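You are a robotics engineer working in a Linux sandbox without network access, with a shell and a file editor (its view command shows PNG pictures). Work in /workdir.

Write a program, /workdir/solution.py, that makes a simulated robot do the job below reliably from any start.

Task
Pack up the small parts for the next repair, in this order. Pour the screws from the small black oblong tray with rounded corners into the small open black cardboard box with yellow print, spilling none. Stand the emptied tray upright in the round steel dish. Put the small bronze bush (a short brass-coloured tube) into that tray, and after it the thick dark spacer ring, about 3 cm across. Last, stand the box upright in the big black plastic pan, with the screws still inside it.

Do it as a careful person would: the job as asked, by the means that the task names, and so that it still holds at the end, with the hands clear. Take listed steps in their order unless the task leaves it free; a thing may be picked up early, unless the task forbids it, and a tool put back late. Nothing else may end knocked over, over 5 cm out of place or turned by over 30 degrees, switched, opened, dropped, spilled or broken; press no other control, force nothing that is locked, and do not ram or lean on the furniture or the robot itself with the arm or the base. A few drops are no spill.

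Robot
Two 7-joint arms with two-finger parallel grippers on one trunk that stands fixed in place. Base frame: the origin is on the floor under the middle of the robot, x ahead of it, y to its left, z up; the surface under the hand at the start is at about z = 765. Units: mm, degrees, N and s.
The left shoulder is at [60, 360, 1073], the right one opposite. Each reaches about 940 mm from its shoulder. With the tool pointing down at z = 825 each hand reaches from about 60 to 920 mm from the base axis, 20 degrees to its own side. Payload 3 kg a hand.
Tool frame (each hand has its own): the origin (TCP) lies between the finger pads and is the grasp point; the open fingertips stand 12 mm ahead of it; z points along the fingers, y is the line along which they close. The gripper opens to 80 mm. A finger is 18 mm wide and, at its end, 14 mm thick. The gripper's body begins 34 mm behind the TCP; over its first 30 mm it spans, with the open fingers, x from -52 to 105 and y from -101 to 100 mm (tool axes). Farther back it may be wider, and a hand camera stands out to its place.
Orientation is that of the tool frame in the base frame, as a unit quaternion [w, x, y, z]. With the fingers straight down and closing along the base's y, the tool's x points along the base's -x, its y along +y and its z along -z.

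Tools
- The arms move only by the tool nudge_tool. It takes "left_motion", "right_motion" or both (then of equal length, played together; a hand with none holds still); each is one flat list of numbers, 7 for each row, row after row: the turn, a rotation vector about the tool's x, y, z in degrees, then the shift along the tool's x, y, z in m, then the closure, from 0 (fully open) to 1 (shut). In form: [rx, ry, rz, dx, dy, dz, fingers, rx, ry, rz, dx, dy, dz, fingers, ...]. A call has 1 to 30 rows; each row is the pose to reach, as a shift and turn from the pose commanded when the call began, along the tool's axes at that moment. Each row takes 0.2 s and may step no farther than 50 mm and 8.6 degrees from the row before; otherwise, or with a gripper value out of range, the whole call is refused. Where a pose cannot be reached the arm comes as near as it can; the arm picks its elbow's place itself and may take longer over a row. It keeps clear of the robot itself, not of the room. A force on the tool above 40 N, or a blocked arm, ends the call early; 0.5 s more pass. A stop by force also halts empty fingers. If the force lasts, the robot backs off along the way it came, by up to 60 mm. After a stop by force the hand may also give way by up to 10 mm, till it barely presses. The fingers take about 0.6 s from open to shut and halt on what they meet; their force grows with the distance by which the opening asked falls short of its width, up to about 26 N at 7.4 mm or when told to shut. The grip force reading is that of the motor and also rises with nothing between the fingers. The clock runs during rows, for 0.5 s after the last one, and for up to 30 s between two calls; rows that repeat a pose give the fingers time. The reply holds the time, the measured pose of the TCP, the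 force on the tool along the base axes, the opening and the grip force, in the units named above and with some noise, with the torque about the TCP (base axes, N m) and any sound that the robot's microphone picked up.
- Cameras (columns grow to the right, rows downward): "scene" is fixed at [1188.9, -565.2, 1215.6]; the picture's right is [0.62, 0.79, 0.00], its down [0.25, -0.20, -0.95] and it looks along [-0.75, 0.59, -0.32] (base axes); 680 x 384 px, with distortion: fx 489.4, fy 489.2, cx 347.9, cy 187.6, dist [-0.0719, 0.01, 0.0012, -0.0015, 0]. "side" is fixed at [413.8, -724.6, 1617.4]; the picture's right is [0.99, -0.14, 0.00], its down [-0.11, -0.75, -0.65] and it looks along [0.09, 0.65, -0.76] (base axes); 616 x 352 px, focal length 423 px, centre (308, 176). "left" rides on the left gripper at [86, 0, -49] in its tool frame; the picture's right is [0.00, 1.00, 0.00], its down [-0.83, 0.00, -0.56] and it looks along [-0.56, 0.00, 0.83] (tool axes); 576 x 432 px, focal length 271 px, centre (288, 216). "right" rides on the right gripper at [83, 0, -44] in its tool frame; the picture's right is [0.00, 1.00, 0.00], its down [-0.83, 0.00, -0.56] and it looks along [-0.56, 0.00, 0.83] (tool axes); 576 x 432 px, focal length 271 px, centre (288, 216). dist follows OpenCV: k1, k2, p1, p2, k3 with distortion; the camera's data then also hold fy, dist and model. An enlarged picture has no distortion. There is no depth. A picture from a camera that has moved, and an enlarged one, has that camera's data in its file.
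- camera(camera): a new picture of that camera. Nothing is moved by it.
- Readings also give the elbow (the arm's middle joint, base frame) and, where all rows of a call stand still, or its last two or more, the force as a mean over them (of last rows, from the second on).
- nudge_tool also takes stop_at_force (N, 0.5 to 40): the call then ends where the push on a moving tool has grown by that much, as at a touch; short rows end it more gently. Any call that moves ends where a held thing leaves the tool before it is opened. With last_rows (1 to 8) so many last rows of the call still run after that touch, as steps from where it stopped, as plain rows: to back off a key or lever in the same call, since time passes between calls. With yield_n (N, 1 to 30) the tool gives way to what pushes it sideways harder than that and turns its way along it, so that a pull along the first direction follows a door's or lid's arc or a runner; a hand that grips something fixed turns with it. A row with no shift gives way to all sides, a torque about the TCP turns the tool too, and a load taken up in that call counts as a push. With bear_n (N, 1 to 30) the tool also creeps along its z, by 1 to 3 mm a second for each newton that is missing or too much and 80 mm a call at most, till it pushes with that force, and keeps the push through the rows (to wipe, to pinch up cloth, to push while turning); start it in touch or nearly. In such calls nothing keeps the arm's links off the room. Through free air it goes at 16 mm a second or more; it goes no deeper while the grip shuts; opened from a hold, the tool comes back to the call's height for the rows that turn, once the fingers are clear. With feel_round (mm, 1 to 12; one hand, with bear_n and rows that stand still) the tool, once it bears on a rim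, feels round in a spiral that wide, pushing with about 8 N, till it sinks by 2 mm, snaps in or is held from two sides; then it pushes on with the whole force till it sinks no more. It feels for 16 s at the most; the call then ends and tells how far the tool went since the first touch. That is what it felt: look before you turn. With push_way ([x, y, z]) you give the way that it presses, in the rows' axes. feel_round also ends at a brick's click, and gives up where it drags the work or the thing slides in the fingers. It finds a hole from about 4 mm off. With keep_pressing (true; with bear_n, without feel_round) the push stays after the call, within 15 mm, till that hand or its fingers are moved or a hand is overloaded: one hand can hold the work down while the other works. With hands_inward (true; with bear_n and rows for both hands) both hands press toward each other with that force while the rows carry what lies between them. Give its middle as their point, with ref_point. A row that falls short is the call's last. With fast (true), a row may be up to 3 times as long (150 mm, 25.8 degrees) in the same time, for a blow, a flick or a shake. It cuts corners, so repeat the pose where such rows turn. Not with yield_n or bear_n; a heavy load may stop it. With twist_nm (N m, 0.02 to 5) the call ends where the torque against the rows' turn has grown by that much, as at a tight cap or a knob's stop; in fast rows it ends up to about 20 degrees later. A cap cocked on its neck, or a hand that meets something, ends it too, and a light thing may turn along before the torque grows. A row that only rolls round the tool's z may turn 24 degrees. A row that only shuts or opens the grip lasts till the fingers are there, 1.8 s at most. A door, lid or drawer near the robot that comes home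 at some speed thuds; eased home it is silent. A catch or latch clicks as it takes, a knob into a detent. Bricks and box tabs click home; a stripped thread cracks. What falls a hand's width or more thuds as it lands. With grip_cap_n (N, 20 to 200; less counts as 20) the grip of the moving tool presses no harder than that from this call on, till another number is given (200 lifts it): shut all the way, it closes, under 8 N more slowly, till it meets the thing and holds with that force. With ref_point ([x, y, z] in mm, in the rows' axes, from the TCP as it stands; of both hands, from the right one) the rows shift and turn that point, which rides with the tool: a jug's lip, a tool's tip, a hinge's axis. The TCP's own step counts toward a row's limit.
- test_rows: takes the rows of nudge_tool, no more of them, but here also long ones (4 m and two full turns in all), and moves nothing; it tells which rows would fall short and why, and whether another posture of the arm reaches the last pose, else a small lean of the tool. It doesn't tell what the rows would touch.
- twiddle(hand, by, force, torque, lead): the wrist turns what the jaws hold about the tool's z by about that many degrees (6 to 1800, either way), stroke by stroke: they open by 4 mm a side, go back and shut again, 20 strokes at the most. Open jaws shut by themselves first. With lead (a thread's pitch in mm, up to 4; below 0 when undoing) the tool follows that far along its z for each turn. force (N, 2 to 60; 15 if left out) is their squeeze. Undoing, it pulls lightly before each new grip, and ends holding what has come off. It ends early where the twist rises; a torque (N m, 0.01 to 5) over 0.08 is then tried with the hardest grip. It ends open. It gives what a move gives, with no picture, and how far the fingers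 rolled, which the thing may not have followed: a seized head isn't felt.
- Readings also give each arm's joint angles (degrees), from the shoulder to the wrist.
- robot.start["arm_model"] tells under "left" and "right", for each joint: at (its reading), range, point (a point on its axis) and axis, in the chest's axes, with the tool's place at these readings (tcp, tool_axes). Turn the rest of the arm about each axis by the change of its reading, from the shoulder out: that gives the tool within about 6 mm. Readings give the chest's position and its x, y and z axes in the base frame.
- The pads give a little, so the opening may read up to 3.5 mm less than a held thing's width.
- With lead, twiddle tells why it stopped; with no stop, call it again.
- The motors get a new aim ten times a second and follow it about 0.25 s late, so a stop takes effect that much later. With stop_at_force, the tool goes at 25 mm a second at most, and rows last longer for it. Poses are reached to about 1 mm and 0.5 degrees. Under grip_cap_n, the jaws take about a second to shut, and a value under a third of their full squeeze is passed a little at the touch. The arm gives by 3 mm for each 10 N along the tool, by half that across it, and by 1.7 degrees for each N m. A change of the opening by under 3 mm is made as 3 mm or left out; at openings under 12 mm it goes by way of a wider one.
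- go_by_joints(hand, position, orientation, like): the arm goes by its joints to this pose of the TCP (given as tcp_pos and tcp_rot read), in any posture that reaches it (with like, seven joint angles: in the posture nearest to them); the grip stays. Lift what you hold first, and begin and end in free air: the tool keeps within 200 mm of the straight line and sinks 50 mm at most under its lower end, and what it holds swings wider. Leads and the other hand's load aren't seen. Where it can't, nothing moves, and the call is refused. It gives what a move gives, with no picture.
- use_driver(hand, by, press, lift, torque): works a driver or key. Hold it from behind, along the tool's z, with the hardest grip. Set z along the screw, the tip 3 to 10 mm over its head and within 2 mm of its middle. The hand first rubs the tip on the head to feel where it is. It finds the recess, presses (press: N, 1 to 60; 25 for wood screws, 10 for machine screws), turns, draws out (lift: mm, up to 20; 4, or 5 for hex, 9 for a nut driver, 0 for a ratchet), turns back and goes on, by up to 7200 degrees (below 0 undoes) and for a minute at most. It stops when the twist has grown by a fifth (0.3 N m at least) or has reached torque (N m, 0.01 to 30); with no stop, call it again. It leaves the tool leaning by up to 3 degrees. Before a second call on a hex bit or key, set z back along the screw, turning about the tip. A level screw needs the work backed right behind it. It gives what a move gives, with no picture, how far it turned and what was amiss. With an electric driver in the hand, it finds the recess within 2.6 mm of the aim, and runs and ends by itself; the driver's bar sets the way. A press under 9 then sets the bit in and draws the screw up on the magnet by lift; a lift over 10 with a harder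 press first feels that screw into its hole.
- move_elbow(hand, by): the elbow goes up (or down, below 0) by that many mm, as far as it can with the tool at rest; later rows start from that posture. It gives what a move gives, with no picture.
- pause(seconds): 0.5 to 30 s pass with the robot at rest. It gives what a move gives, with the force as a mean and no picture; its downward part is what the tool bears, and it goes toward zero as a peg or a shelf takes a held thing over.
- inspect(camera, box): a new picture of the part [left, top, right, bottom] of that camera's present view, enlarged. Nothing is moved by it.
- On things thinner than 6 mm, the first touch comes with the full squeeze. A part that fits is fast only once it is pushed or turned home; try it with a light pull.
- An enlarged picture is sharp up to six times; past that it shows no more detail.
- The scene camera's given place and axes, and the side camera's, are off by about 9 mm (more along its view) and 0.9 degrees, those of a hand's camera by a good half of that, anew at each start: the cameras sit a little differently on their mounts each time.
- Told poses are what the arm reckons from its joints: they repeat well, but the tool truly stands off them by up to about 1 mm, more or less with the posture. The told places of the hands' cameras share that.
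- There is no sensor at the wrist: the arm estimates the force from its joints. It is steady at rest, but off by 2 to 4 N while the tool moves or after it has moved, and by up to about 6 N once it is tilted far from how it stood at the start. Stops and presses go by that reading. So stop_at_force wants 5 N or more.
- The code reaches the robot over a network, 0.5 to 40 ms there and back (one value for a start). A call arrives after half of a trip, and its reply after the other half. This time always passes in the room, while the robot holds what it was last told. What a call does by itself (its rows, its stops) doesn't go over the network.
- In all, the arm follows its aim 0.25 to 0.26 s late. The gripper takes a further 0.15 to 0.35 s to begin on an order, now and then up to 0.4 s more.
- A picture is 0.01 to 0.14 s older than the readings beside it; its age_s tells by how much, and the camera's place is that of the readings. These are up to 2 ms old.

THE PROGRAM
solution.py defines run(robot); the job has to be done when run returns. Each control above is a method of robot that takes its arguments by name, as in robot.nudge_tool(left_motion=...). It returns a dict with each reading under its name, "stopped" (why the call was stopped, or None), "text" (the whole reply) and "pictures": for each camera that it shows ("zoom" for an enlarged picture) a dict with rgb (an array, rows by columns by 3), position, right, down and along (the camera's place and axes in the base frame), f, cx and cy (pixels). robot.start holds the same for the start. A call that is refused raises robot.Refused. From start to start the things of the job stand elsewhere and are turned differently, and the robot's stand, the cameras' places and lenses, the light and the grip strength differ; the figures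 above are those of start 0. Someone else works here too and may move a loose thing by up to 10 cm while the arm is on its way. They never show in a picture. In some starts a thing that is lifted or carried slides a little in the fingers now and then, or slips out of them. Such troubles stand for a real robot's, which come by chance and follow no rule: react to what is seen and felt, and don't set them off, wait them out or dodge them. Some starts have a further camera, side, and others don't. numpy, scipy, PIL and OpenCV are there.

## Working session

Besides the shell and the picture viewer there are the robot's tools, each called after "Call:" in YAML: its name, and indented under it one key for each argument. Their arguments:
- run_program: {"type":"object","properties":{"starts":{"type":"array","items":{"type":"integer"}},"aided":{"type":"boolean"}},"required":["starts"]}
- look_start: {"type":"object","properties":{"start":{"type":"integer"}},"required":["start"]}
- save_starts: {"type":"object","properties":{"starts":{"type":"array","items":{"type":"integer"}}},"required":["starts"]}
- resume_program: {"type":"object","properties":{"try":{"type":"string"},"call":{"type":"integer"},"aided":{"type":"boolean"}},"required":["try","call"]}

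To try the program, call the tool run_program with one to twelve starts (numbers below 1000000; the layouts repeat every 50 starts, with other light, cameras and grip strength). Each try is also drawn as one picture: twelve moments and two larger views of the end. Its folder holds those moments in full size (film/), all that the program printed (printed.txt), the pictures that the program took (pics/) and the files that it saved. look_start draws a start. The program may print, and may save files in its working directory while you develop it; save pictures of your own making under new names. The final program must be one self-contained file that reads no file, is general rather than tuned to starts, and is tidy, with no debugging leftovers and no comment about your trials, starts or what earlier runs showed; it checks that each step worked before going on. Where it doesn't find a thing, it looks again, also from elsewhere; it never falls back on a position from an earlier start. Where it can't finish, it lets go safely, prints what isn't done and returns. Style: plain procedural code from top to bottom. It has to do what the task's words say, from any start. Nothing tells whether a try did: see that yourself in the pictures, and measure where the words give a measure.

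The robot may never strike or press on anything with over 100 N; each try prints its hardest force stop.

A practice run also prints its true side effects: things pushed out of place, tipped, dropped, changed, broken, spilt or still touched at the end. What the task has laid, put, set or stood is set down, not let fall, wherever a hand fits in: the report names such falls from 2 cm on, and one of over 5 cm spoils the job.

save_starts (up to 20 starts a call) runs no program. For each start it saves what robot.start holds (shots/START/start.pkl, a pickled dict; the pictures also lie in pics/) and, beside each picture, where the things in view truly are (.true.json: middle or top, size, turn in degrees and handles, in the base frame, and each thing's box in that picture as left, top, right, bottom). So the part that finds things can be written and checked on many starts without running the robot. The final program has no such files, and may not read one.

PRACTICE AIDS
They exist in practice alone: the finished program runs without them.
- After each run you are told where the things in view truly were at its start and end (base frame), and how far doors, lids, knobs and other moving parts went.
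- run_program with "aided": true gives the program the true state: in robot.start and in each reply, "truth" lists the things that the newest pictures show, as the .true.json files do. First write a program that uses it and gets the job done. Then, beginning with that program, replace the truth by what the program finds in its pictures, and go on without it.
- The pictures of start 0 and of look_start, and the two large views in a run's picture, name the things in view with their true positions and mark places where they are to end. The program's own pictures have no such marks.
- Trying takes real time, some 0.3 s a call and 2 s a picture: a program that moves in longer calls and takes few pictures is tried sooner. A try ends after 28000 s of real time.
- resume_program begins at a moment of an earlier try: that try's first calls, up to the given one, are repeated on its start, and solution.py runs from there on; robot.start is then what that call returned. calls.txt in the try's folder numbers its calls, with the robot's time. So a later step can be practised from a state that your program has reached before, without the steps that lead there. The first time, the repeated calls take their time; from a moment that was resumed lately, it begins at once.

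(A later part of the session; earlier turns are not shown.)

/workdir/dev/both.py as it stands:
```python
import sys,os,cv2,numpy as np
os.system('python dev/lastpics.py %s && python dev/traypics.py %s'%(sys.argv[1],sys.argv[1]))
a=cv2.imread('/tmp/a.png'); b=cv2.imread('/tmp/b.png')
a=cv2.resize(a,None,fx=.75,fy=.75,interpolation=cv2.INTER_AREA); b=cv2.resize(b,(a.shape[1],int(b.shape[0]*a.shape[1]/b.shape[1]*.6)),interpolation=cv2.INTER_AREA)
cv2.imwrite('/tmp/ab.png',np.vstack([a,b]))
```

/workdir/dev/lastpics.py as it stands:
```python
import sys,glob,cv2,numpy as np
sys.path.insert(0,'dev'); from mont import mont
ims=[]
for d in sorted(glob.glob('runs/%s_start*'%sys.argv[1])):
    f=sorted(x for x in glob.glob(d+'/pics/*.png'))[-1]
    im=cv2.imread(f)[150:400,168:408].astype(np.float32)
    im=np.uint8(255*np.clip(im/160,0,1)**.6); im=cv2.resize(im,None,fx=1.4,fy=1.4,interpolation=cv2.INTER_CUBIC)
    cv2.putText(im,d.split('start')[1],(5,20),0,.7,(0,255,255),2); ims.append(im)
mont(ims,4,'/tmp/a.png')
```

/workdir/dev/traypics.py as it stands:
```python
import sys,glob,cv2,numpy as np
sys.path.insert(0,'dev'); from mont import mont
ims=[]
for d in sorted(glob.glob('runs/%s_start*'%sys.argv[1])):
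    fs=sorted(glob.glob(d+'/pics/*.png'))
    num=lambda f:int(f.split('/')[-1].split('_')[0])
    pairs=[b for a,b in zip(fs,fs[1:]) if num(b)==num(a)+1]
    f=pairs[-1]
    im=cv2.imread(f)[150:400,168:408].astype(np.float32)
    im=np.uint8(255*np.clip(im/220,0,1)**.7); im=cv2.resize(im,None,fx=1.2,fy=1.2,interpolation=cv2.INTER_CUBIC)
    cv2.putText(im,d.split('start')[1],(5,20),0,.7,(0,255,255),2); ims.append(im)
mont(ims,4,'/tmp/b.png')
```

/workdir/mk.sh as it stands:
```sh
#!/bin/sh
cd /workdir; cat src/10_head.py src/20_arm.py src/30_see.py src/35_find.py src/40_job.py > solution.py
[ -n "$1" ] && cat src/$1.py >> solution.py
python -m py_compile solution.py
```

Call:
resume_program:
  try: "036_start215"
  call: 65

```text
start 215: the program ran to its end; ended at 121 s after 2 calls; force stops 0; side effects: case lid is still touched; picture: runs/038_start215/film.png
truly, at the start (base frame, mm): screw tray middle [850.0, -76.0, 776.0], turned -28.0 degrees; box of wood screws middle [402.0, -205.0, 786.0], turned 162.0 degrees; screw middle [838.0, -78.0, 772.0], turned -4.0 degrees; screw middle [858.0, -70.0, 772.0], turned 146.0 degrees; steel parts dish middle [303.0, 24.0, 781.0], turned -84.0 degrees; bronze bush middle [240.0, -227.0, 769.0], turned 10.0 degrees; spacer ring middle [445.0, 252.0, 766.0], turned -155.0 degrees; drain pan middle [392.0, -541.0, 789.0], turned -88.0 degrees; compressor shaft middle [576.0, 154.0, 878.0], turned to -0.0 degrees (shut 0.0, open 360.0); compressor middle [580.0, 161.0, 820.0], turned -90.0 degrees; cold chisel middle [629.0, 84.0, 770.0], turned 1.0 degrees; hook pick middle [597.0, 19.0, 769.0], turned -32.0 degrees; 8 mm spanner middle [661.0, 24.0, 767.0], turned 147.0 degrees; short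 socket middle [715.0, 61.0, 776.0], turned 5.0 degrees; socket wrench middle [534.0, 50.0, 768.0], turned 4.0 degrees; wire scrap middle [545.0, -66.0, 766.0], turned -82.0 degrees
truly, at the end (base frame, mm): screw tray middle [849.0, -74.0, 776.0], turned -30.0 degrees; box of wood screws middle [402.0, -205.0, 786.0], turned 162.0 degrees; screw middle [824.0, -55.0, 772.0], turned 74.0 degrees; screw middle [837.0, -75.0, 772.0], turned -6.0 degrees; screw middle [857.0, -68.0, 772.0], turned 145.0 degrees; screw middle [873.0, -90.0, 772.0], turned 44.0 degrees; steel parts dish middle [303.0, 24.0, 781.0], turned -84.0 degrees; bronze bush middle [240.0, -227.0, 769.0], turned 10.0 degrees; spacer ring middle [445.0, 252.0, 766.0], turned -155.0 degrees; drain pan middle [392.0, -541.0, 789.0], turned -88.0 degrees; puller left jaw middle [765.0, -91.0, 773.0], turned to -0.0 degrees (shut -8.0, open 30.0); straight circlip pliers middle [905.0, 51.0, 775.0], turned 51.0 degrees; straight circlip pliers handle middle [880.0, 48.0, 775.0], turned to 0.0 degrees (shut 0.0, open 32.0); bearing puller middle [808.0, -137.0, 774.0], turned 179.0 degrees; puller screw middle [804.0, -137.0, 774.0], turned to -0.0 degrees (shut 0.0, open 360.0); circlip middle [752.0, 53.0, 766.0], turned -150.0 degrees
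truly, parts that move: compressor shaft turns from 0 (shut) to 360 (open) degrees: -0 at the start, -0 to -0 on the way, -0 at the end; straight circlip pliers handle turns from 0 (shut) to 32 (open) degrees: 0 at the start, 0 to 0 on the way, 0 at the end; long nose pliers handle turns from 0 (shut) to 32 (open) degrees: 0 at the start, 0 to 0 on the way, 0 at the end; puller tip slides from -50 (shut) to 20 (open) mm: -0 at the start, -0 to -0 on the way, -0 at the end; puller right jaw turns from -8 (shut) to 30 (open) degrees: -0 at the start, -0 to -0 on the way, -0 at the end; puller left jaw turns from -8 (shut) to 30 (open) degrees: -0 at the start, -0 to -0 on the way, -0 at the end; puller screw turns from 0 (shut) to 360 (open) degrees: -0 at the start, -0 to -0 on the way, -0 at the end; second case latch turns from 0 (shut) to 100 (open) degrees: -0 at the start, -0 to -0 on the way, -0 at the end
start [830.3, -38.7, 825.9] [0.2, -1.4, 3.7] 13.0 [32.8, 65.7, -10.9, 58.8, -33.7, 41.0, -97.5] None
felt [830.3, -38.4, 796.4] [-2.0, -3.9, 6.5] 12.6 [32.7, 69.6, -11.2, 56.0, -34.0, 40.0, -96.3] None
clock: 119.9
left_tcp_pos: [350.6, 639.8, 1180.4]
left_tcp_rot: [-0.002, -0.343, 0.939, 0.0]
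left_force: [0.8, -0.8, 0.6]
left_moment: [0.11, 0.09, 0.14]
left_opening: 80.0
left_finger_force: 0.0
left_joint angles: [1.1, -35.9, -35.0, 129.9, -19.9, 81.6, 14.8]
left_elbow: [-70.0, 410.0, 1369.0]
right_tcp_pos: [830.3, -38.4, 796.4]
right_tcp_rot: [0.08, 0.917, -0.242, 0.308]
right_force: [-2.0, -3.9, 6.5]
right_moment: [0.04, 0.07, 0.47]
right_opening: 12.6
right_finger_force: 0.1
right_joint angles: [32.7, 69.6, -11.2, 56.0, -34.0, 40.0, -96.3]
right_elbow: [341.9, -198.1, 1107.0]
right joints
pause [830.4, -38.5, 796.1] [-1.8, -3.8, 6.1] 12.8 [32.7, 69.7, -11.2, 56.0, -34.0, 40.0, -96.3] None
```

Call:
resume_program:
  try: "036_start215"
  call: 45

```text
start 215: the program ran to its end; ended at 86 s after 2 calls; force stops 0; side effects: none; picture: runs/039_start215/film.png
truly, at the start (base frame, mm): screw tray middle [850.0, -76.0, 776.0], turned -28.0 degrees; box of wood screws middle [402.0, -205.0, 786.0], turned 162.0 degrees; screw middle [838.0, -78.0, 772.0], turned -4.0 degrees; screw middle [858.0, -70.0, 772.0], turned 146.0 degrees; steel parts dish middle [303.0, 24.0, 781.0], turned -84.0 degrees; bronze bush middle [240.0, -227.0, 769.0], turned 10.0 degrees; spacer ring middle [445.0, 252.0, 766.0], turned -155.0 degrees; drain pan middle [392.0, -541.0, 789.0], turned -88.0 degrees; compressor shaft middle [576.0, 154.0, 878.0], turned to -0.0 degrees (shut 0.0, open 360.0); compressor middle [580.0, 161.0, 820.0], turned -90.0 degrees; cold chisel middle [629.0, 84.0, 770.0], turned 1.0 degrees; hook pick middle [597.0, 19.0, 769.0], turned -32.0 degrees; 8 mm spanner middle [661.0, 24.0, 767.0], turned 147.0 degrees; short socket middle [715.0, 61.0, 776.0], turned 5.0 degrees; socket wrench middle [534.0, 50.0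, 768.0], turned 4.0 degrees; wire scrap middle [545.0, -66.0, 766.0], turned -82.0 degrees
truly, at the end (base frame, mm): screw tray middle [850.0, -76.0, 776.0], turned -28.0 degrees; box of wood screws middle [402.0, -205.0, 786.0], turned 162.0 degrees; screw middle [825.0, -58.0, 772.0], turned 76.0 degrees; screw middle [838.0, -78.0, 772.0], turned -4.0 degrees; screw middle [858.0, -70.0, 772.0], turned 146.0 degrees; screw middle [874.0, -91.0, 772.0], turned 46.0 degrees; steel parts dish middle [303.0, 24.0, 781.0], turned -84.0 degrees; bronze bush middle [240.0, -227.0, 769.0], turned 10.0 degrees; spacer ring middle [445.0, 252.0, 766.0], turned -155.0 degrees; drain pan middle [392.0, -541.0, 789.0], turned -88.0 degrees; puller left jaw middle [765.0, -91.0, 773.0], turned to -0.0 degrees (shut -8.0, open 30.0); bearing puller middle [808.0, -137.0, 774.0], turned 179.0 degrees; straight circlip pliers middle [905.0, 51.0, 775.0], turned 51.0 degrees; puller screw middle [804.0, -137.0, 774.0], turned to -0.0 degrees (shut 0.0, open 360.0); straight circlip pliers handle middle [880.0, 48.0, 775.0], turned to 0.0 degrees (shut 0.0, open 32.0); circlip middle [752.0, 53.0, 766.0], turned -150.0 degrees
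truly, parts that move: compressor shaft turns from 0 (shut) to 360 (open) degrees: -0 at the start, -0 to -0 on the way, -0 at the end; straight circlip pliers handle turns from 0 (shut) to 32 (open) degrees: 0 at the start, 0 to 0 on the way, 0 at the end; long nose pliers handle turns from 0 (shut) to 32 (open) degrees: 0 at the start, 0 to 0 on the way, 0 at the end; puller tip slides from -50 (shut) to 20 (open) mm: -0 at the start, -0 to -0 on the way, -0 at the end; puller right jaw turns from -8 (shut) to 30 (open) degrees: -0 at the start, -0 to -0 on the way, -0 at the end; puller left jaw turns from -8 (shut) to 30 (open) degrees: -0 at the start, -0 to -0 on the way, -0 at the end; puller screw turns from 0 (shut) to 360 (open) degrees: -0 at the start, -0 to -0 on the way, -0 at the end; second case latch turns from 0 (shut) to 100 (open) degrees: -0 at the start, -0 to -0 on the way, -0 at the end
start [829.9, -40.6, 826.1] [0.3, -1.5, 3.6] 13.0 [33.1, 64.6, -11.8, 61.4, -33.6, 37.9, -98.9] None
felt [829.4, -40.7, 792.9] [0.0, -2.0, 3.2] 13.0 [32.8, 68.8, -12.0, 58.4, -33.7, 37.1, -97.7] None
clock: 84.2
left_tcp_pos: [350.7, 639.8, 1180.4]
left_tcp_rot: [-0.002, -0.343, 0.939, 0.0]
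left_force: [1.2, 0.1, 0.3]
left_moment: [0.09, 0.07, -0.04]
left_opening: 80.0
left_finger_force: 0.0
left_joint angles: [1.2, -35.9, -35.0, 129.9, -19.9, 81.6, 14.8]
left_elbow: [-70.0, 410.0, 1369.0]
right_tcp_pos: [829.4, -40.7, 792.9]
right_tcp_rot: [0.075, 0.921, -0.225, 0.309]
right_force: [0.0, -2.0, 3.2]
right_moment: [0.07, -0.03, 0.44]
right_opening: 13.0
right_finger_force: 0.0
right_joint angles: [32.8, 68.8, -12.0, 58.4, -33.7, 37.1, -97.7]
right_elbow: [341.0, -199.0, 1111.9]
right joints
pause [829.4, -40.6, 793.0] [0.0, -2.0, 3.2] 13.0 [32.8, 68.8, -11.9, 58.4, -33.7, 37.1, -97.7] None
```

```bash
cd /workdir && cp solution_v3.py solution.py
```

```text
(no output)
```

```bash
cd /workdir && ./mk.sh && cmp solution.py solution_v3.py && wc -l solution.py
```

```text
1343 solution.py
```

Call:
run_program:
  starts: [235,236,237,238,239,240,241,242,243,244,245,246]

```text
start 235: the program ran to its end; ended at 320 s after 190 calls; force stops 0; side effects: none; picture: runs/040_start235/film.png
truly, at the start (base frame, mm): screw tray middle [850.0, 24.0, 776.0], turned -28.0 degrees; box of wood screws middle [276.0, -13.0, 786.0], turned -122.0 degrees; screw middle [838.0, 22.0, 772.0], turned -4.0 degrees; screw middle [858.0, 30.0, 772.0], turned 146.0 degrees; screw middle [874.0, 9.0, 772.0], turned 46.0 degrees; steel parts dish middle [365.0, 192.0, 781.0], turned 5.0 degrees; bronze bush middle [325.0, -115.0, 769.0], turned -23.0 degrees; spacer ring middle [330.0, 319.0, 766.0], turned 137.0 degrees; drain pan middle [333.0, -457.0, 789.0], turned 65.0 degrees; compressor shaft middle [576.0, 254.0, 878.0], turned to -0.0 degrees (shut 0.0, open 360.0); screwdriver middle [670.0, -151.0, 778.0], turned 17.0 degrees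; club hammer middle [669.0, -244.0, 780.0], turned 6.0 degrees; compressor middle [580.0, 261.0, 820.0], turned -90.0 degrees; long nose pliers middle [695.0, -191.0, 770.0], turned 14.0 degrees; long nose pliers handle middle [682.0, -178.0, 770.0], turned to 0.0 degrees (shut 0.0, open 32.0); cold chisel middle [629.0, 183.0, 770.0], turned 1.0 degrees
truly, at the end (base frame, mm): screw tray middle [364.0, 192.0, 785.0], turned 0.0 degrees; box of wood screws middle [334.0, -456.0, 790.0], turned -130.0 degrees; screw middle [351.0, -475.0, 770.0], turned -39.0 degrees; screw middle [345.0, -485.0, 770.0], turned -110.0 degrees; screw middle [354.0, -454.0, 770.0], turned 159.0 degrees; screw middle [371.0, -450.0, 770.0], turned -122.0 degrees; steel parts dish middle [365.0, 192.0, 781.0], turned 5.0 degrees; bronze bush middle [399.0, 192.0, 787.0], turned -11.0 degrees; spacer ring middle [355.0, 194.0, 784.0], turned 168.0 degrees; drain pan middle [333.0, -457.0, 789.0], turned 65.0 degrees
truly, parts that move: compressor shaft turns from 0 (shut) to 360 (open) degrees: -0 at the start, -0 to -0 on the way, -0 at the end; long nose pliers handle turns from 0 (shut) to 32 (open) degrees: 0 at the start, 0 to 0 on the way, 0 at the end; puller left jaw turns from -8 (shut) to 30 (open) degrees: -0 at the start, -0 to -0 on the way, 0 at the end; straight circlip pliers handle turns from 0 (shut) to 32 (open) degrees: 0 at the start, 0 to 0 on the way, 0 at the end; puller tip slides from -50 (shut) to 20 (open) mm: -0 at the start, -0 to -0 on the way, 0 at the end; puller right jaw turns from -8 (shut) to 30 (open) degrees: -0 at the start, -0 to -0 on the way, 0 at the end; puller screw turns from 0 (shut) to 360 (open) degrees: -0 at the start, -0 to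 -0 on the way, 0 at the end
The job is done.

start 236: the program ran to its end; ended at 289 s after 156 calls; force stops 0; side effects: none; picture: runs/040_start236/film.png
truly, at the start (base frame, mm): screw tray middle [900.0, 74.0, 776.0], turned -28.0 degrees; box of wood screws middle [442.0, -128.0, 786.0], turned -65.0 degrees; screw middle [888.0, 72.0, 772.0], turned -4.0 degrees; screw middle [908.0, 80.0, 772.0], turned 146.0 degrees; screw middle [924.0, 59.0, 772.0], turned 46.0 degrees; steel parts dish middle [373.0, 156.0, 781.0], turned 36.0 degrees; bronze bush middle [341.0, -44.0, 769.0], turned 122.0 degrees; spacer ring middle [474.0, 385.0, 766.0], turned 4.0 degrees; drain pan middle [395.0, -352.0, 789.0], turned -53.0 degrees; compressor shaft middle [626.0, 304.0, 878.0], turned to -0.0 degrees (shut 0.0, open 360.0); compressor middle [630.0, 311.0, 820.0], turned -90.0 degrees; cold chisel middle [679.0, 233.0, 770.0], turned 1.0 degrees; socket wrench middle [584.0, 200.0, 768.0], turned 4.0 degrees; hook pick middle [647.0, 169.0, 769.0], turned -32.0 degrees; 8 mm spanner middle [711.0, 174.0, 767.0], turned 147.0 degrees; short socket middle [765.0, 211.0, 776.0], turned 5.0 degrees
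truly, at the end (base frame, mm): screw tray middle [374.0, 158.0, 785.0], turned 60.0 degrees; box of wood screws middle [397.0, -353.0, 790.0], turned 127.0 degrees; screw middle [391.0, -361.0, 770.0], turned 93.0 degrees; screw middle [372.0, -360.0, 770.0], turned -156.0 degrees; screw middle [402.0, -381.0, 770.0], turned 149.0 degrees; screw middle [382.0, -339.0, 770.0], turned 124.0 degrees; steel parts dish middle [373.0, 156.0, 781.0], turned 36.0 degrees; bronze bush middle [392.0, 187.0, 787.0], turned 174.0 degrees; spacer ring middle [370.0, 150.0, 784.0], turned -26.0 degrees; drain pan middle [395.0, -352.0, 789.0], turned -53.0 degrees
truly, parts that move: compressor shaft turns from 0 (shut) to 360 (open) degrees: -0 at the start, -0 to -0 on the way, -0 at the end; puller left jaw turns from -8 (shut) to 30 (open) degrees: -0 at the start, -0 to 0.2 on the way, 0.2 at the end; puller tip slides from -50 (shut) to 20 (open) mm: -0 at the start, -0 to -0 on the way, -0 at the end; long nose pliers handle turns from 0 (shut) to 32 (open) degrees: 0 at the start, 0 to 0 on the way, 0 at the end; pulley bearing turns from 0 (shut) to 360 (open) degrees: -0 at the start, -0 to -0 on the way, -0 at the end; puller right jaw turns from -8 (shut) to 30 (open) degrees: -0 at the start, -0 to 0.2 on the way, 0.2 at the end; puller screw turns from 0 (shut) to 360 (open) degrees: -0 at the start, -0 to -0 on the way, 0 at the end
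The job is done.

start 237: the program ran to its end; ended at 326 s after 178 calls; force stops 0; side effects: none; picture: runs/040_start237/film.png
truly, at the start (base frame, mm): screw tray middle [850.0, 24.0, 776.0], turned -28.0 degrees; box of wood screws middle [438.0, -161.0, 786.0], turned -86.0 degrees; screw middle [825.0, 42.0, 772.0], turned 76.0 degrees; screw middle [838.0, 22.0, 772.0], turned -4.0 degrees; screw middle [858.0, 30.0, 772.0], turned 146.0 degrees; screw middle [874.0, 9.0, 772.0], turned 46.0 degrees; steel parts dish middle [349.0, 57.0, 781.0], turned 65.0 degrees; bronze bush middle [301.0, -164.0, 769.0], turned 102.0 degrees; spacer ring middle [332.0, 347.0, 766.0], turned 136.0 degrees; drain pan middle [318.0, -410.0, 789.0], turned 70.0 degrees; compressor shaft middle [576.0, 254.0, 878.0], turned to -0.0 degrees (shut 0.0, open 360.0); compressor middle [580.0, 261.0, 820.0], turned -90.0 degrees; socket wrench middle [534.0, 150.0, 768.0], turned 4.0 degrees; cold chisel middle [629.0, 183.0, 770.0], turned 1.0 degrees; hook pick middle [597.0, 119.0, 769.0], turned -32.0 degrees; wire scrap middle [545.0, 34.0, 766.0], turned -82.0 degrees
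truly, at the end (base frame, mm): screw tray middle [348.0, 58.0, 785.0], turned -39.0 degrees; box of wood screws middle [316.0, -414.0, 790.0], turned 85.0 degrees; screw middle [315.0, -433.0, 770.0], turned -93.0 degrees; screw middle [293.0, -404.0, 770.0], turned -175.0 degrees; screw middle [318.0, -419.0, 770.0], turned -19.0 degrees; screw middle [291.0, -427.0, 770.0], turned 161.0 degrees; steel parts dish middle [349.0, 57.0, 781.0], turned 65.0 degrees; bronze bush middle [375.0, 35.0, 787.0], turned 108.0 degrees; spacer ring middle [342.0, 66.0, 784.0], turned -168.0 degrees; drain pan middle [318.0, -410.0, 789.0], turned 70.0 degrees
truly, parts that move: compressor shaft turns from 0 (shut) to 360 (open) degrees: -0 at the start, -0 to -0 on the way, -0 at the end; puller left jaw turns from -8 (shut) to 30 (open) degrees: -0 at the start, -0 to -0 on the way, -0 at the end; long nose pliers handle turns from 0 (shut) to 32 (open) degrees: 0 at the start, 0 to 0 on the way, 0 at the end; puller tip slides from -50 (shut) to 20 (open) mm: -0 at the start, -0 to -0 on the way, -0 at the end; puller right jaw turns from -8 (shut) to 30 (open) degrees: -0 at the start, -0 to -0 on the way, 0 at the end; puller screw turns from 0 (shut) to 360 (open) degrees: -0 at the start, -0 to -0 on the way, -0 at the end
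The job is done.

start 238: the program ran to its end; ended at 276 s after 152 calls; force stops 0; side effects: none; picture: runs/040_start238/film.png
truly, at the start (base frame, mm): screw tray middle [900.0, 24.0, 776.0], turned -28.0 degrees; box of wood screws middle [507.0, -70.0, 786.0], turned 2.0 degrees; steel parts dish middle [390.0, 139.0, 781.0], turned -95.0 degrees; bronze bush middle [318.0, -21.0, 769.0], turned -103.0 degrees; spacer ring middle [268.0, 156.0, 766.0], turned 96.0 degrees; drain pan middle [359.0, -479.0, 789.0], turned 8.0 degrees; compressor shaft middle [626.0, 254.0, 878.0], turned to -0.0 degrees (shut 0.0, open 360.0); compressor middle [630.0, 261.0, 820.0], turned -90.0 degrees; screwdriver middle [720.0, -151.0, 778.0], turned 17.0 degrees; socket wrench middle [584.0, 150.0, 768.0], turned 4.0 degrees; cold chisel middle [679.0, 183.0, 770.0], turned 1.0 degrees; hook pick middle [647.0, 119.0, 769.0], turned -32.0 degrees; long nose pliers handle middle [732.0, -178.0, 770.0], turned to 0.0 degrees (shut 0.0, open 32.0); long nose pliers middle [745.0, -191.0, 770.0], turned 14.0 degrees; 8 mm spanner middle [711.0, 124.0, 767.0], turned 147.0 degrees; short socket middle [765.0, 161.0, 776.0], turned 5.0 degrees
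truly, at the end (base frame, mm): screw tray middle [392.0, 136.0, 785.0], turned 121.0 degrees; box of wood screws middle [356.0, -479.0, 790.0], turned 8.0 degrees; screw middle [360.0, -452.0, 770.0], turned 34.0 degrees; screw middle [349.0, -472.0, 774.0], turned -17.0 degrees; screw middle [360.0, -485.0, 770.0], turned -119.0 degrees; steel parts dish middle [390.0, 139.0, 781.0], turned -95.0 degrees; bronze bush middle [409.0, 106.0, 787.0], turned -93.0 degrees; spacer ring middle [387.0, 144.0, 784.0], turned 108.0 degrees; drain pan middle [359.0, -479.0, 789.0], turned 8.0 degrees
truly, parts that move: compressor shaft turns from 0 (shut) to 360 (open) degrees: -0 at the start, -0 to -0 on the way, -0 at the end; long nose pliers handle turns from 0 (shut) to 32 (open) degrees: 0 at the start, 0 to 0 on the way, 0 at the end; puller left jaw turns from -8 (shut) to 30 (open) degrees: -0 at the start, -0 to -0 on the way, -0 at the end; puller tip slides from -50 (shut) to 20 (open) mm: -0 at the start, -0 to -0 on the way, -0 at the end; puller right jaw turns from -8 (shut) to 30 (open) degrees: -0 at the start, -0 to -0 on the way, -0 at the end; puller screw turns from 0 (shut) to 360 (open) degrees: -0 at the start, -0 to -0 on the way, -0 at the end; straight circlip pliers handle turns from 0 (shut) to 32 (open) degrees: 0 at the start, 0 to 0 on the way, 0 at the end; second case latch turns from 0 (shut) to 100 (open) degrees: -0 at the start, -0 to -0 on the way, -0 at the end
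The job is done.

start 239: the program ran to its end; ended at 256 s after 149 calls; force stops 0; side effects: none; picture: runs/040_start239/film.png
truly, at the start (base frame, mm): screw tray middle [850.0, 24.0, 776.0], turned -28.0 degrees; box of wood screws middle [405.0, -82.0, 786.0], turned 1.0 degrees; screw middle [825.0, 42.0, 772.0], turned 76.0 degrees; screw middle [838.0, 22.0, 772.0], turned -4.0 degrees; screw middle [874.0, 9.0, 772.0], turned 46.0 degrees; steel parts dish middle [298.0, 113.0, 781.0], turned 98.0 degrees; bronze bush middle [337.0, -1.0, 769.0], turned 113.0 degrees; spacer ring middle [273.0, 301.0, 766.0], turned 132.0 degrees; drain pan middle [305.0, -450.0, 789.0], turned 40.0 degrees; compressor shaft middle [576.0, 254.0, 878.0], turned to -0.0 degrees (shut 0.0, open 360.0); compressor middle [580.0, 261.0, 820.0], turned -90.0 degrees; socket wrench middle [534.0, 150.0, 768.0], turned 4.0 degrees; cold chisel middle [629.0, 183.0, 770.0], turned 1.0 degrees; hook pick middle [597.0, 119.0, 769.0], turned -32.0 degrees; 8 mm spanner middle [661.0, 124.0, 767.0], turned 147.0 degrees; short socket middle [715.0, 161.0, 776.0], turned 5.0 degrees
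truly, at the end (base frame, mm): screw tray middle [297.0, 113.0, 785.0], turned -20.0 degrees; box of wood screws middle [319.0, -438.0, 790.0], turned 39.0 degrees; steel parts dish middle [298.0, 113.0, 781.0], turned 98.0 degrees; bronze bush middle [328.0, 102.0, 787.0], turned 103.0 degrees; spacer ring middle [287.0, 117.0, 784.0], turned -178.0 degrees; drain pan middle [305.0, -450.0, 789.0], turned 40.0 degrees
truly, parts that move: compressor shaft turns from 0 (shut) to 360 (open) degrees: -0 at the start, -0 to -0 on the way, -0 at the end; puller left jaw turns from -8 (shut) to 30 (open) degrees: -0 at the start, -0 to -0 on the way, 0 at the end; straight circlip pliers handle turns from 0 (shut) to 32 (open) degrees: 0 at the start, 0 to 0 on the way, 0 at the end; long nose pliers handle turns from 0 (shut) to 32 (open) degrees: 0 at the start, 0 to 0 on the way, 0 at the end; puller tip slides from -50 (shut) to 20 (open) mm: -0 at the start, -0 to -0 on the way, -0 at the end; puller right jaw turns from -8 (shut) to 30 (open) degrees: -0 at the start, -0 to -0 on the way, -0 at the end; puller screw turns from 0 (shut) to 360 (open) degrees: -0 at the start, -0 to -0 on the way, -0 at the end
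The job is done.

start 240: the program ran to its end; ended at 289 s after 154 calls; force stops 0; side effects: none; picture: runs/040_start240/film.png
truly, at the start (base frame, mm): screw tray middle [900.0, 174.0, 776.0], turned -28.0 degrees; box of wood screws middle [419.0, -38.0, 786.0], turned 177.0 degrees; screw middle [888.0, 172.0, 772.0], turned -4.0 degrees; screw middle [924.0, 159.0, 772.0], turned 46.0 degrees; steel parts dish middle [460.0, 169.0, 781.0], turned 5.0 degrees; bronze bush middle [268.0, 70.0, 769.0], turned 33.0 degrees; spacer ring middle [288.0, 521.0, 766.0], turned 116.0 degrees; drain pan middle [351.0, -318.0, 789.0], turned 97.0 degrees; compressor shaft middle [626.0, 404.0, 878.0], turned to -0.0 degrees (shut 0.0, open 360.0); socket wrench middle [584.0, 300.0, 768.0], turned 4.0 degrees; compressor middle [630.0, 411.0, 820.0], turned -90.0 degrees; hook pick middle [647.0, 269.0, 769.0], turned -32.0 degrees; cold chisel middle [679.0, 334.0, 770.0], turned 1.0 degrees; 8 mm spanner middle [711.0, 274.0, 767.0], turned 147.0 degrees; extension bar middle [664.0, 144.0, 770.0], turned -164.0 degrees; screwdriver middle [720.0, -1.0, 778.0], turned 17.0 degrees
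truly, at the end (base frame, mm): screw tray middle [460.0, 169.0, 785.0], turned 121.0 degrees; box of wood screws middle [350.0, -318.0, 790.0], turned 97.0 degrees; screw middle [371.0, -311.0, 770.0], turned 143.0 degrees; screw middle [378.0, -337.0, 770.0], turned -88.0 degrees; screw middle [359.0, -324.0, 770.0], turned -25.0 degrees; screw middle [349.0, -331.0, 770.0], turned 154.0 degrees; steel parts dish middle [460.0, 169.0, 781.0], turned 5.0 degrees; bronze bush middle [444.0, 200.0, 787.0], turned 0.0 degrees; spacer ring middle [465.0, 163.0, 784.0], turned -72.0 degrees; drain pan middle [351.0, -318.0, 789.0], turned 97.0 degrees
truly, parts that move: compressor shaft turns from 0 (shut) to 360 (open) degrees: -0 at the start, -0 to -0 on the way, -0 at the end; puller tip slides from -50 (shut) to 20 (open) mm: -0 at the start, -0 to -0 on the way, -0 at the end; puller right jaw turns from -8 (shut) to 30 (open) degrees: -0 at the start, -0 to -0 on the way, -0 at the end; puller left jaw turns from -8 (shut) to 30 (open) degrees: -0 at the start, -0 to -0 on the way, -0 at the end; puller screw turns from 0 (shut) to 360 (open) degrees: -0 at the start, -0 to -0 on the way, -0 at the end; long nose pliers handle turns from 0 (shut) to 32 (open) degrees: 0 at the start, 0 to 0 on the way, 0 at the end; pulley bearing turns from 0 (shut) to 360 (open) degrees: -0 at the start, -0 to -0 on the way, -0 at the end; straight circlip pliers handle turns from 0 (shut) to 32 (open) degrees: 0 at the start, 0 to 0 on the way, 0 at the end
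The job is done.

start 241: the program ran to its end; ended at 353 s after 194 calls; force stops 0; side effects: none; picture: runs/040_start241/film.png
truly, at the start (base frame, mm): screw tray middle [850.0, 74.0, 776.0], turned -28.0 degrees; box of wood screws middle [386.0, -159.0, 786.0], turned -161.0 degrees; steel parts dish middle [419.0, 6.0, 781.0], turned -86.0 degrees; bronze bush middle [307.0, -76.0, 769.0], turned 41.0 degrees; spacer ring middle [301.0, 305.0, 766.0], turned 2.0 degrees; drain pan middle [377.0, -358.0, 789.0], turned 90.0 degrees; compressor shaft middle [576.0, 304.0, 878.0], turned to -0.0 degrees (shut 0.0, open 360.0); compressor middle [580.0, 311.0, 820.0], turned -90.0 degrees; socket wrench middle [534.0, 200.0, 768.0], turned 4.0 degrees; hook pick middle [597.0, 169.0, 769.0], turned -32.0 degrees; cold chisel middle [629.0, 233.0, 770.0], turned 1.0 degrees
truly, at the end (base frame, mm): screw tray middle [419.0, 5.0, 785.0], turned 40.0 degrees; box of wood screws middle [377.0, -355.0, 790.0], turned -89.0 degrees; screw middle [402.0, -343.0, 770.0], turned 34.0 degrees; screw middle [400.0, -353.0, 770.0], turned 47.0 degrees; screw middle [361.0, -335.0, 770.0], turned 168.0 degrees; screw middle [400.0, -369.0, 770.0], turned -32.0 degrees; steel parts dish middle [419.0, 6.0, 781.0], turned -86.0 degrees; bronze bush middle [447.0, 27.0, 787.0], turned 164.0 degrees; spacer ring middle [414.0, -1.0, 784.0], turned -32.0 degrees; drain pan middle [377.0, -358.0, 789.0], turned 90.0 degrees
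truly, parts that move: compressor shaft turns from 0 (shut) to 360 (open) degrees: -0 at the start, -0 to -0 on the way, -0 at the end; puller left jaw turns from -8 (shut) to 30 (open) degrees: -0 at the start, -0 to 0.1 on the way, 0.1 at the end; puller tip slides from -50 (shut) to 20 (open) mm: -0 at the start, -0 to -0 on the way, -0 at the end; puller screw turns from 0 (shut) to 360 (open) degrees: -0 at the start, -0 to -0 on the way, -0 at the end; long nose pliers handle turns from 0 (shut) to 32 (open) degrees: 0 at the start, 0 to 0 on the way, 0 at the end; puller right jaw turns from -8 (shut) to 30 (open) degrees: -0 at the start, -0 to 0.2 on the way, 0.2 at the end; pulley bearing turns from 0 (shut) to 360 (open) degrees: -0 at the start, -0 to -0 on the way, -0 at the end; straight circlip pliers handle turns from 0 (shut) to 32 (open) degrees: 0 at the start, 0 to 0 on the way, 0 at the end
Trouble: the tray has slipped out of the fingers.
The job is done.

start 242: the program ran to its end; ended at 351 s after 193 calls; force stops 0; side effects: none; picture: runs/040_start242/film.png
truly, at the start (base frame, mm): screw tray middle [900.0, 74.0, 776.0], turned -28.0 degrees; box of wood screws middle [398.0, -224.0, 786.0], turned -118.0 degrees; screw middle [875.0, 92.0, 772.0], turned 76.0 degrees; screw middle [888.0, 72.0, 772.0], turned -4.0 degrees; screw middle [908.0, 80.0, 772.0], turned 146.0 degrees; steel parts dish middle [384.0, 172.0, 781.0], turned 86.0 degrees; bronze bush middle [481.0, -118.0, 769.0], turned 147.0 degrees; spacer ring middle [409.0, 313.0, 766.0], turned 66.0 degrees; drain pan middle [345.0, -431.0, 789.0], turned 11.0 degrees; compressor shaft middle [626.0, 304.0, 878.0], turned to -0.0 degrees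 (shut 0.0, open 360.0); compressor middle [630.0, 311.0, 820.0], turned -90.0 degrees; socket wrench middle [584.0, 200.0, 768.0], turned 4.0 degrees; cold chisel middle [679.0, 233.0, 770.0], turned 1.0 degrees; hook pick middle [647.0, 169.0, 769.0], turned -32.0 degrees; 8 mm spanner middle [711.0, 174.0, 767.0], turned 147.0 degrees; wire scrap middle [595.0, 84.0, 766.0], turned -82.0 degrees
truly, at the end (base frame, mm): screw tray middle [385.0, 171.0, 785.0], turned 159.0 degrees; box of wood screws middle [366.0, -426.0, 790.0], turned -169.0 degrees; steel parts dish middle [384.0, 172.0, 781.0], turned 86.0 degrees; bronze bush middle [353.0, 185.0, 787.0], turned -144.0 degrees; spacer ring middle [394.0, 168.0, 784.0], turned 14.0 degrees; drain pan middle [345.0, -431.0, 789.0], turned 11.0 degrees
truly, parts that move: compressor shaft turns from 0 (shut) to 360 (open) degrees: -0 at the start, -0 to -0 on the way, -0 at the end; puller left jaw turns from -8 (shut) to 30 (open) degrees: -0 at the start, -0 to -0 on the way, 0 at the end; puller tip slides from -50 (shut) to 20 (open) mm: -0 at the start, -0 to -0 on the way, -0 at the end; long nose pliers handle turns from 0 (shut) to 32 (open) degrees: 0 at the start, 0 to 0 on the way, 0 at the end; pulley bearing turns from 0 (shut) to 360 (open) degrees: -0 at the start, -0 to -0 on the way, -0 at the end; puller right jaw turns from -8 (shut) to 30 (open) degrees: -0 at the start, -0 to -0 on the way, 0 at the end; puller screw turns from 0 (shut) to 360 (open) degrees: -0 at the start, -0 to -0 on the way, -0 at the end
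Trouble: the box has slipped out of the fingers.
The job is done.

start 243: the program ran to its end; ended at 316 s after 175 calls; force stops 0; side effects: none; picture: runs/040_start243/film.png
truly, at the start (base frame, mm): screw tray middle [850.0, 24.0, 776.0], turned -28.0 degrees; box of wood screws middle [405.0, -130.0, 786.0], turned -90.0 degrees; screw middle [825.0, 42.0, 772.0], turned 76.0 degrees; screw middle [838.0, 22.0, 772.0], turned -4.0 degrees; screw middle [874.0, 9.0, 772.0], turned 46.0 degrees; steel parts dish middle [427.0, 29.0, 781.0], turned 98.0 degrees; bronze bush middle [394.0, 164.0, 769.0], turned -101.0 degrees; spacer ring middle [423.0, 380.0, 766.0], turned 25.0 degrees; drain pan middle [353.0, -297.0, 789.0], turned 6.0 degrees; compressor shaft middle [576.0, 254.0, 878.0], turned to -0.0 degrees (shut 0.0, open 360.0); compressor middle [580.0, 261.0, 820.0], turned -90.0 degrees; socket wrench middle [534.0, 150.0, 768.0], turned 4.0 degrees; screwdriver middle [670.0, -151.0, 778.0], turned 17.0 degrees; cold chisel middle [629.0, 183.0, 770.0], turned 1.0 degrees; hook pick middle [597.0, 119.0, 769.0], turned -32.0 degrees; long nose pliers middle [695.0, -191.0, 770.0], turned 14.0 degrees
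truly, at the end (base frame, mm): screw tray middle [427.0, 29.0, 785.0], turned -120.0 degrees; box of wood screws middle [356.0, -296.0, 790.0], turned -174.0 degrees; screw middle [383.0, -319.0, 770.0], turned -28.0 degrees; screw middle [358.0, -325.0, 770.0], turned -162.0 degrees; screw middle [357.0, -277.0, 770.0], turned 105.0 degrees; screw middle [378.0, -294.0, 770.0], turned -121.0 degrees; steel parts dish middle [427.0, 29.0, 781.0], turned 98.0 degrees; bronze bush middle [409.0, 0.0, 787.0], turned -30.0 degrees; spacer ring middle [432.0, 38.0, 784.0], turned -45.0 degrees; drain pan middle [353.0, -297.0, 789.0], turned 6.0 degrees
truly, parts that move: compressor shaft turns from 0 (shut) to 360 (open) degrees: -0 at the start, -0 to -0 on the way, -0 at the end; puller left jaw turns from -8 (shut) to 30 (open) degrees: -0 at the start, -0 to -0 on the way, -0 at the end; straight circlip pliers handle turns from 0 (shut) to 32 (open) degrees: 0 at the start, 0 to 0 on the way, 0 at the end; long nose pliers handle turns from 0 (shut) to 32 (open) degrees: 0 at the start, 0 to 0 on the way, 0 at the end; puller tip slides from -50 (shut) to 20 (open) mm: -0 at the start, -0 to -0 on the way, 0 at the end; puller right jaw turns from -8 (shut) to 30 (open) degrees: -0 at the start, -0 to -0 on the way, -0 at the end; puller screw turns from 0 (shut) to 360 (open) degrees: -0 at the start, -0 to -0 on the way, 0 at the end
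The job is done.

start 244: the program ran to its end; ended at 321 s after 175 calls; force stops 0; side effects: none; picture: runs/040_start244/film.png
truly, at the start (base frame, mm): screw tray middle [850.0, 24.0, 776.0], turned -28.0 degrees; box of wood screws middle [267.0, -175.0, 786.0], turned -79.0 degrees; screw middle [858.0, 30.0, 772.0], turned 146.0 degrees; steel parts dish middle [298.0, 91.0, 781.0], turned -6.0 degrees; bronze bush middle [311.0, -54.0, 769.0], turned -5.0 degrees; spacer ring middle [385.0, 374.0, 766.0], turned 19.0 degrees; drain pan middle [312.0, -496.0, 789.0], turned -88.0 degrees; compressor shaft middle [576.0, 254.0, 878.0], turned to -0.0 degrees (shut 0.0, open 360.0); compressor middle [580.0, 261.0, 820.0], turned -90.0 degrees; screwdriver middle [670.0, -151.0, 778.0], turned 17.0 degrees; hook pick middle [597.0, 119.0, 769.0], turned -32.0 degrees; cold chisel middle [629.0, 184.0, 770.0], turned 1.0 degrees; socket wrench middle [534.0, 150.0, 768.0], turned 4.0 degrees; 8 mm spanner middle [661.0, 124.0, 767.0], turned 147.0 degrees; short socket middle [715.0, 161.0, 776.0], turned 5.0 degrees; long nose pliers middle [695.0, -191.0, 770.0], turned 14.0 degrees
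truly, at the end (base frame, mm): screw tray middle [298.0, 90.0, 785.0], turned -20.0 degrees; box of wood screws middle [313.0, -495.0, 790.0], turned -73.0 degrees; screw middle [294.0, -509.0, 774.0], turned 60.0 degrees; screw middle [295.0, -501.0, 770.0], turned 165.0 degrees; screw middle [305.0, -508.0, 770.0], turned -125.0 degrees; steel parts dish middle [298.0, 91.0, 781.0], turned -6.0 degrees; bronze bush middle [330.0, 79.0, 787.0], turned -54.0 degrees; spacer ring middle [289.0, 94.0, 784.0], turned 129.0 degrees; drain pan middle [312.0, -496.0, 789.0], turned -88.0 degrees
truly, parts that move: compressor shaft turns from 0 (shut) to 360 (open) degrees: -0 at the start, -0 to -0 on the way, -0 at the end; puller left jaw turns from -8 (shut) to 30 (open) degrees: -0 at the start, -0 to -0 on the way, 0 at the end; straight circlip pliers handle turns from 0 (shut) to 32 (open) degrees: 0 at the start, 0 to 0 on the way, 0 at the end; long nose pliers handle turns from 0 (shut) to 32 (open) degrees: 0 at the start, 0 to 0 on the way, 0 at the end; puller tip slides from -50 (shut) to 20 (open) mm: -0 at the start, -0 to -0 on the way, 0 at the end; puller right jaw turns from -8 (shut) to 30 (open) degrees: -0 at the start, -0 to -0 on the way, 0 at the end; puller screw turns from 0 (shut) to 360 (open) degrees: -0 at the start, -0 to -0 on the way, 0 at the end
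The job is done.

start 245: the program ran to its end; ended at 352 s after 195 calls; force stops 0; side effects: none; picture: runs/040_start245/film.png
truly, at the start (base frame, mm): screw tray middle [850.0, 124.0, 776.0], turned -28.0 degrees; box of wood screws middle [385.0, -77.0, 786.0], turned 66.0 degrees; screw middle [858.0, 130.0, 772.0], turned 146.0 degrees; steel parts dish middle [327.0, 143.0, 781.0], turned -20.0 degrees; bronze bush middle [245.0, -30.0, 769.0], turned 6.0 degrees; spacer ring middle [311.0, 272.0, 766.0], turned 93.0 degrees; drain pan middle [438.0, -372.0, 789.0], turned 91.0 degrees; compressor shaft middle [576.0, 354.0, 878.0], turned to -0.0 degrees (shut 0.0, open 360.0); compressor middle [580.0, 361.0, 820.0], turned -90.0 degrees; hook pick middle [597.0, 219.0, 769.0], turned -32.0 degrees; socket wrench middle [534.0, 250.0, 768.0], turned 4.0 degrees; 8 mm spanner middle [661.0, 224.0, 767.0], turned 147.0 degrees; wire scrap middle [545.0, 134.0, 766.0], turned -82.0 degrees; cold chisel middle [629.0, 283.0, 770.0], turned 1.0 degrees; extension bar middle [614.0, 94.0, 770.0], turned -164.0 degrees; club hammer middle [669.0, -144.0, 780.0], turned 6.0 degrees
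truly, at the end (base frame, mm): screw tray middle [327.0, 143.0, 785.0], turned 121.0 degrees; box of wood screws middle [438.0, -370.0, 790.0], turned -90.0 degrees; screw middle [452.0, -358.0, 770.0], turned -27.0 degrees; screw middle [457.0, -377.0, 774.0], turned 143.0 degrees; screw middle [447.0, -379.0, 770.0], turned 85.0 degrees; screw middle [428.0, -368.0, 770.0], turned 38.0 degrees; steel parts dish middle [327.0, 143.0, 781.0], turned -20.0 degrees; bronze bush middle [309.0, 173.0, 787.0], turned -3.0 degrees; spacer ring middle [331.0, 136.0, 784.0], turned 64.0 degrees; drain pan middle [438.0, -372.0, 789.0], turned 91.0 degrees
truly, parts that move: compressor shaft turns from 0 (shut) to 360 (open) degrees: -0 at the start, -0 to -0 on the way, -0 at the end; puller left jaw turns from -8 (shut) to 30 (open) degrees: -0 at the start, -0 to -0 on the way, -0 at the end; puller tip slides from -50 (shut) to 20 (open) mm: -0 at the start, -0 to -0 on the way, -0 at the end; puller screw turns from 0 (shut) to 360 (open) degrees: -0 at the start, -0 to -0 on the way, -0 at the end; puller right jaw turns from -8 (shut) to 30 (open) degrees: -0 at the start, -0 to -0 on the way, -0 at the end; long nose pliers handle turns from 0 (shut) to 32 (open) degrees: 0 at the start, 0 to 0 on the way, 0 at the end; pulley bearing turns from 0 (shut) to 360 (open) degrees: -0 at the start, -0 to -0 on the way, -0 at the end; straight circlip pliers handle turns from 0 (shut) to 32 (open) degrees: 0 at the start, 0 to 0 on the way, 0 at the end
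Trouble: the box has slipped out of the fingers.
The job is done.

start 246: the program ran to its end; ended at 304 s after 173 calls; force stops 0; side effects: none; picture: runs/040_start246/film.png
truly, at the start (base frame, mm): screw tray middle [850.0, 24.0, 776.0], turned -28.0 degrees; box of wood screws middle [321.0, -131.0, 786.0], turned 157.0 degrees; steel parts dish middle [303.0, 158.0, 781.0], turned -120.0 degrees; bronze bush middle [456.0, -8.0, 769.0], turned -128.0 degrees; spacer ring middle [361.0, 373.0, 766.0], turned 172.0 degrees; drain pan middle [341.0, -433.0, 789.0], turned -149.0 degrees; compressor shaft middle [576.0, 254.0, 878.0], turned to -0.0 degrees (shut 0.0, open 360.0); compressor middle [580.0, 261.0, 820.0], turned -90.0 degrees; socket wrench middle [534.0, 150.0, 768.0], turned 4.0 degrees; cold chisel middle [629.0, 183.0, 770.0], turned 1.0 degrees; hook pick middle [597.0, 119.0, 769.0], turned -32.0 degrees; 8 mm spanner middle [661.0, 124.0, 767.0], turned 147.0 degrees; screwdriver middle [670.0, -151.0, 778.0], turned 17.0 degrees; short socket middle [715.0, 161.0, 776.0], turned 5.0 degrees; long nose pliers handle middle [682.0, -178.0, 770.0], turned to 0.0 degrees (shut 0.0, open 32.0); extension bar middle [614.0, -6.0, 770.0], turned -164.0 degrees
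truly, at the end (base frame, mm): screw tray middle [302.0, 158.0, 785.0], turned 0.0 degrees; box of wood screws middle [360.0, -423.0, 790.0], turned -149.0 degrees; steel parts dish middle [303.0, 158.0, 781.0], turned -120.0 degrees; bronze bush middle [337.0, 157.0, 787.0], turned -123.0 degrees; spacer ring middle [293.0, 157.0, 784.0], turned -77.0 degrees; drain pan middle [341.0, -433.0, 789.0], turned -149.0 degrees
truly, parts that move: compressor shaft turns from 0 (shut) to 360 (open) degrees: -0 at the start, -0 to -0 on the way, -0 at the end; long nose pliers handle turns from 0 (shut) to 32 (open) degrees: 0 at the start, 0 to 0 on the way, 0 at the end; puller left jaw turns from -8 (shut) to 30 (open) degrees: -0 at the start, -0 to -0 on the way, -0 at the end; straight circlip pliers handle turns from 0 (shut) to 32 (open) degrees: 0 at the start, 0 to 0 on the way, 0 at the end; puller tip slides from -50 (shut) to 20 (open) mm: -0 at the start, -0 to -0 on the way, 0 at the end; puller right jaw turns from -8 (shut) to 30 (open) degrees: -0 at the start, -0 to -0 on the way, -0 at the end; puller screw turns from 0 (shut) to 360 (open) degrees: -0 at the start, -0 to -0 on the way, -0 at the end; second case latch turns from 0 (shut) to 100 (open) degrees: -0 at the start, -0 to -0 on the way, -0 at the end
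The job is done.
```

```bash
cd /workdir && python dev/both.py 040
```

```text
(no output)
```

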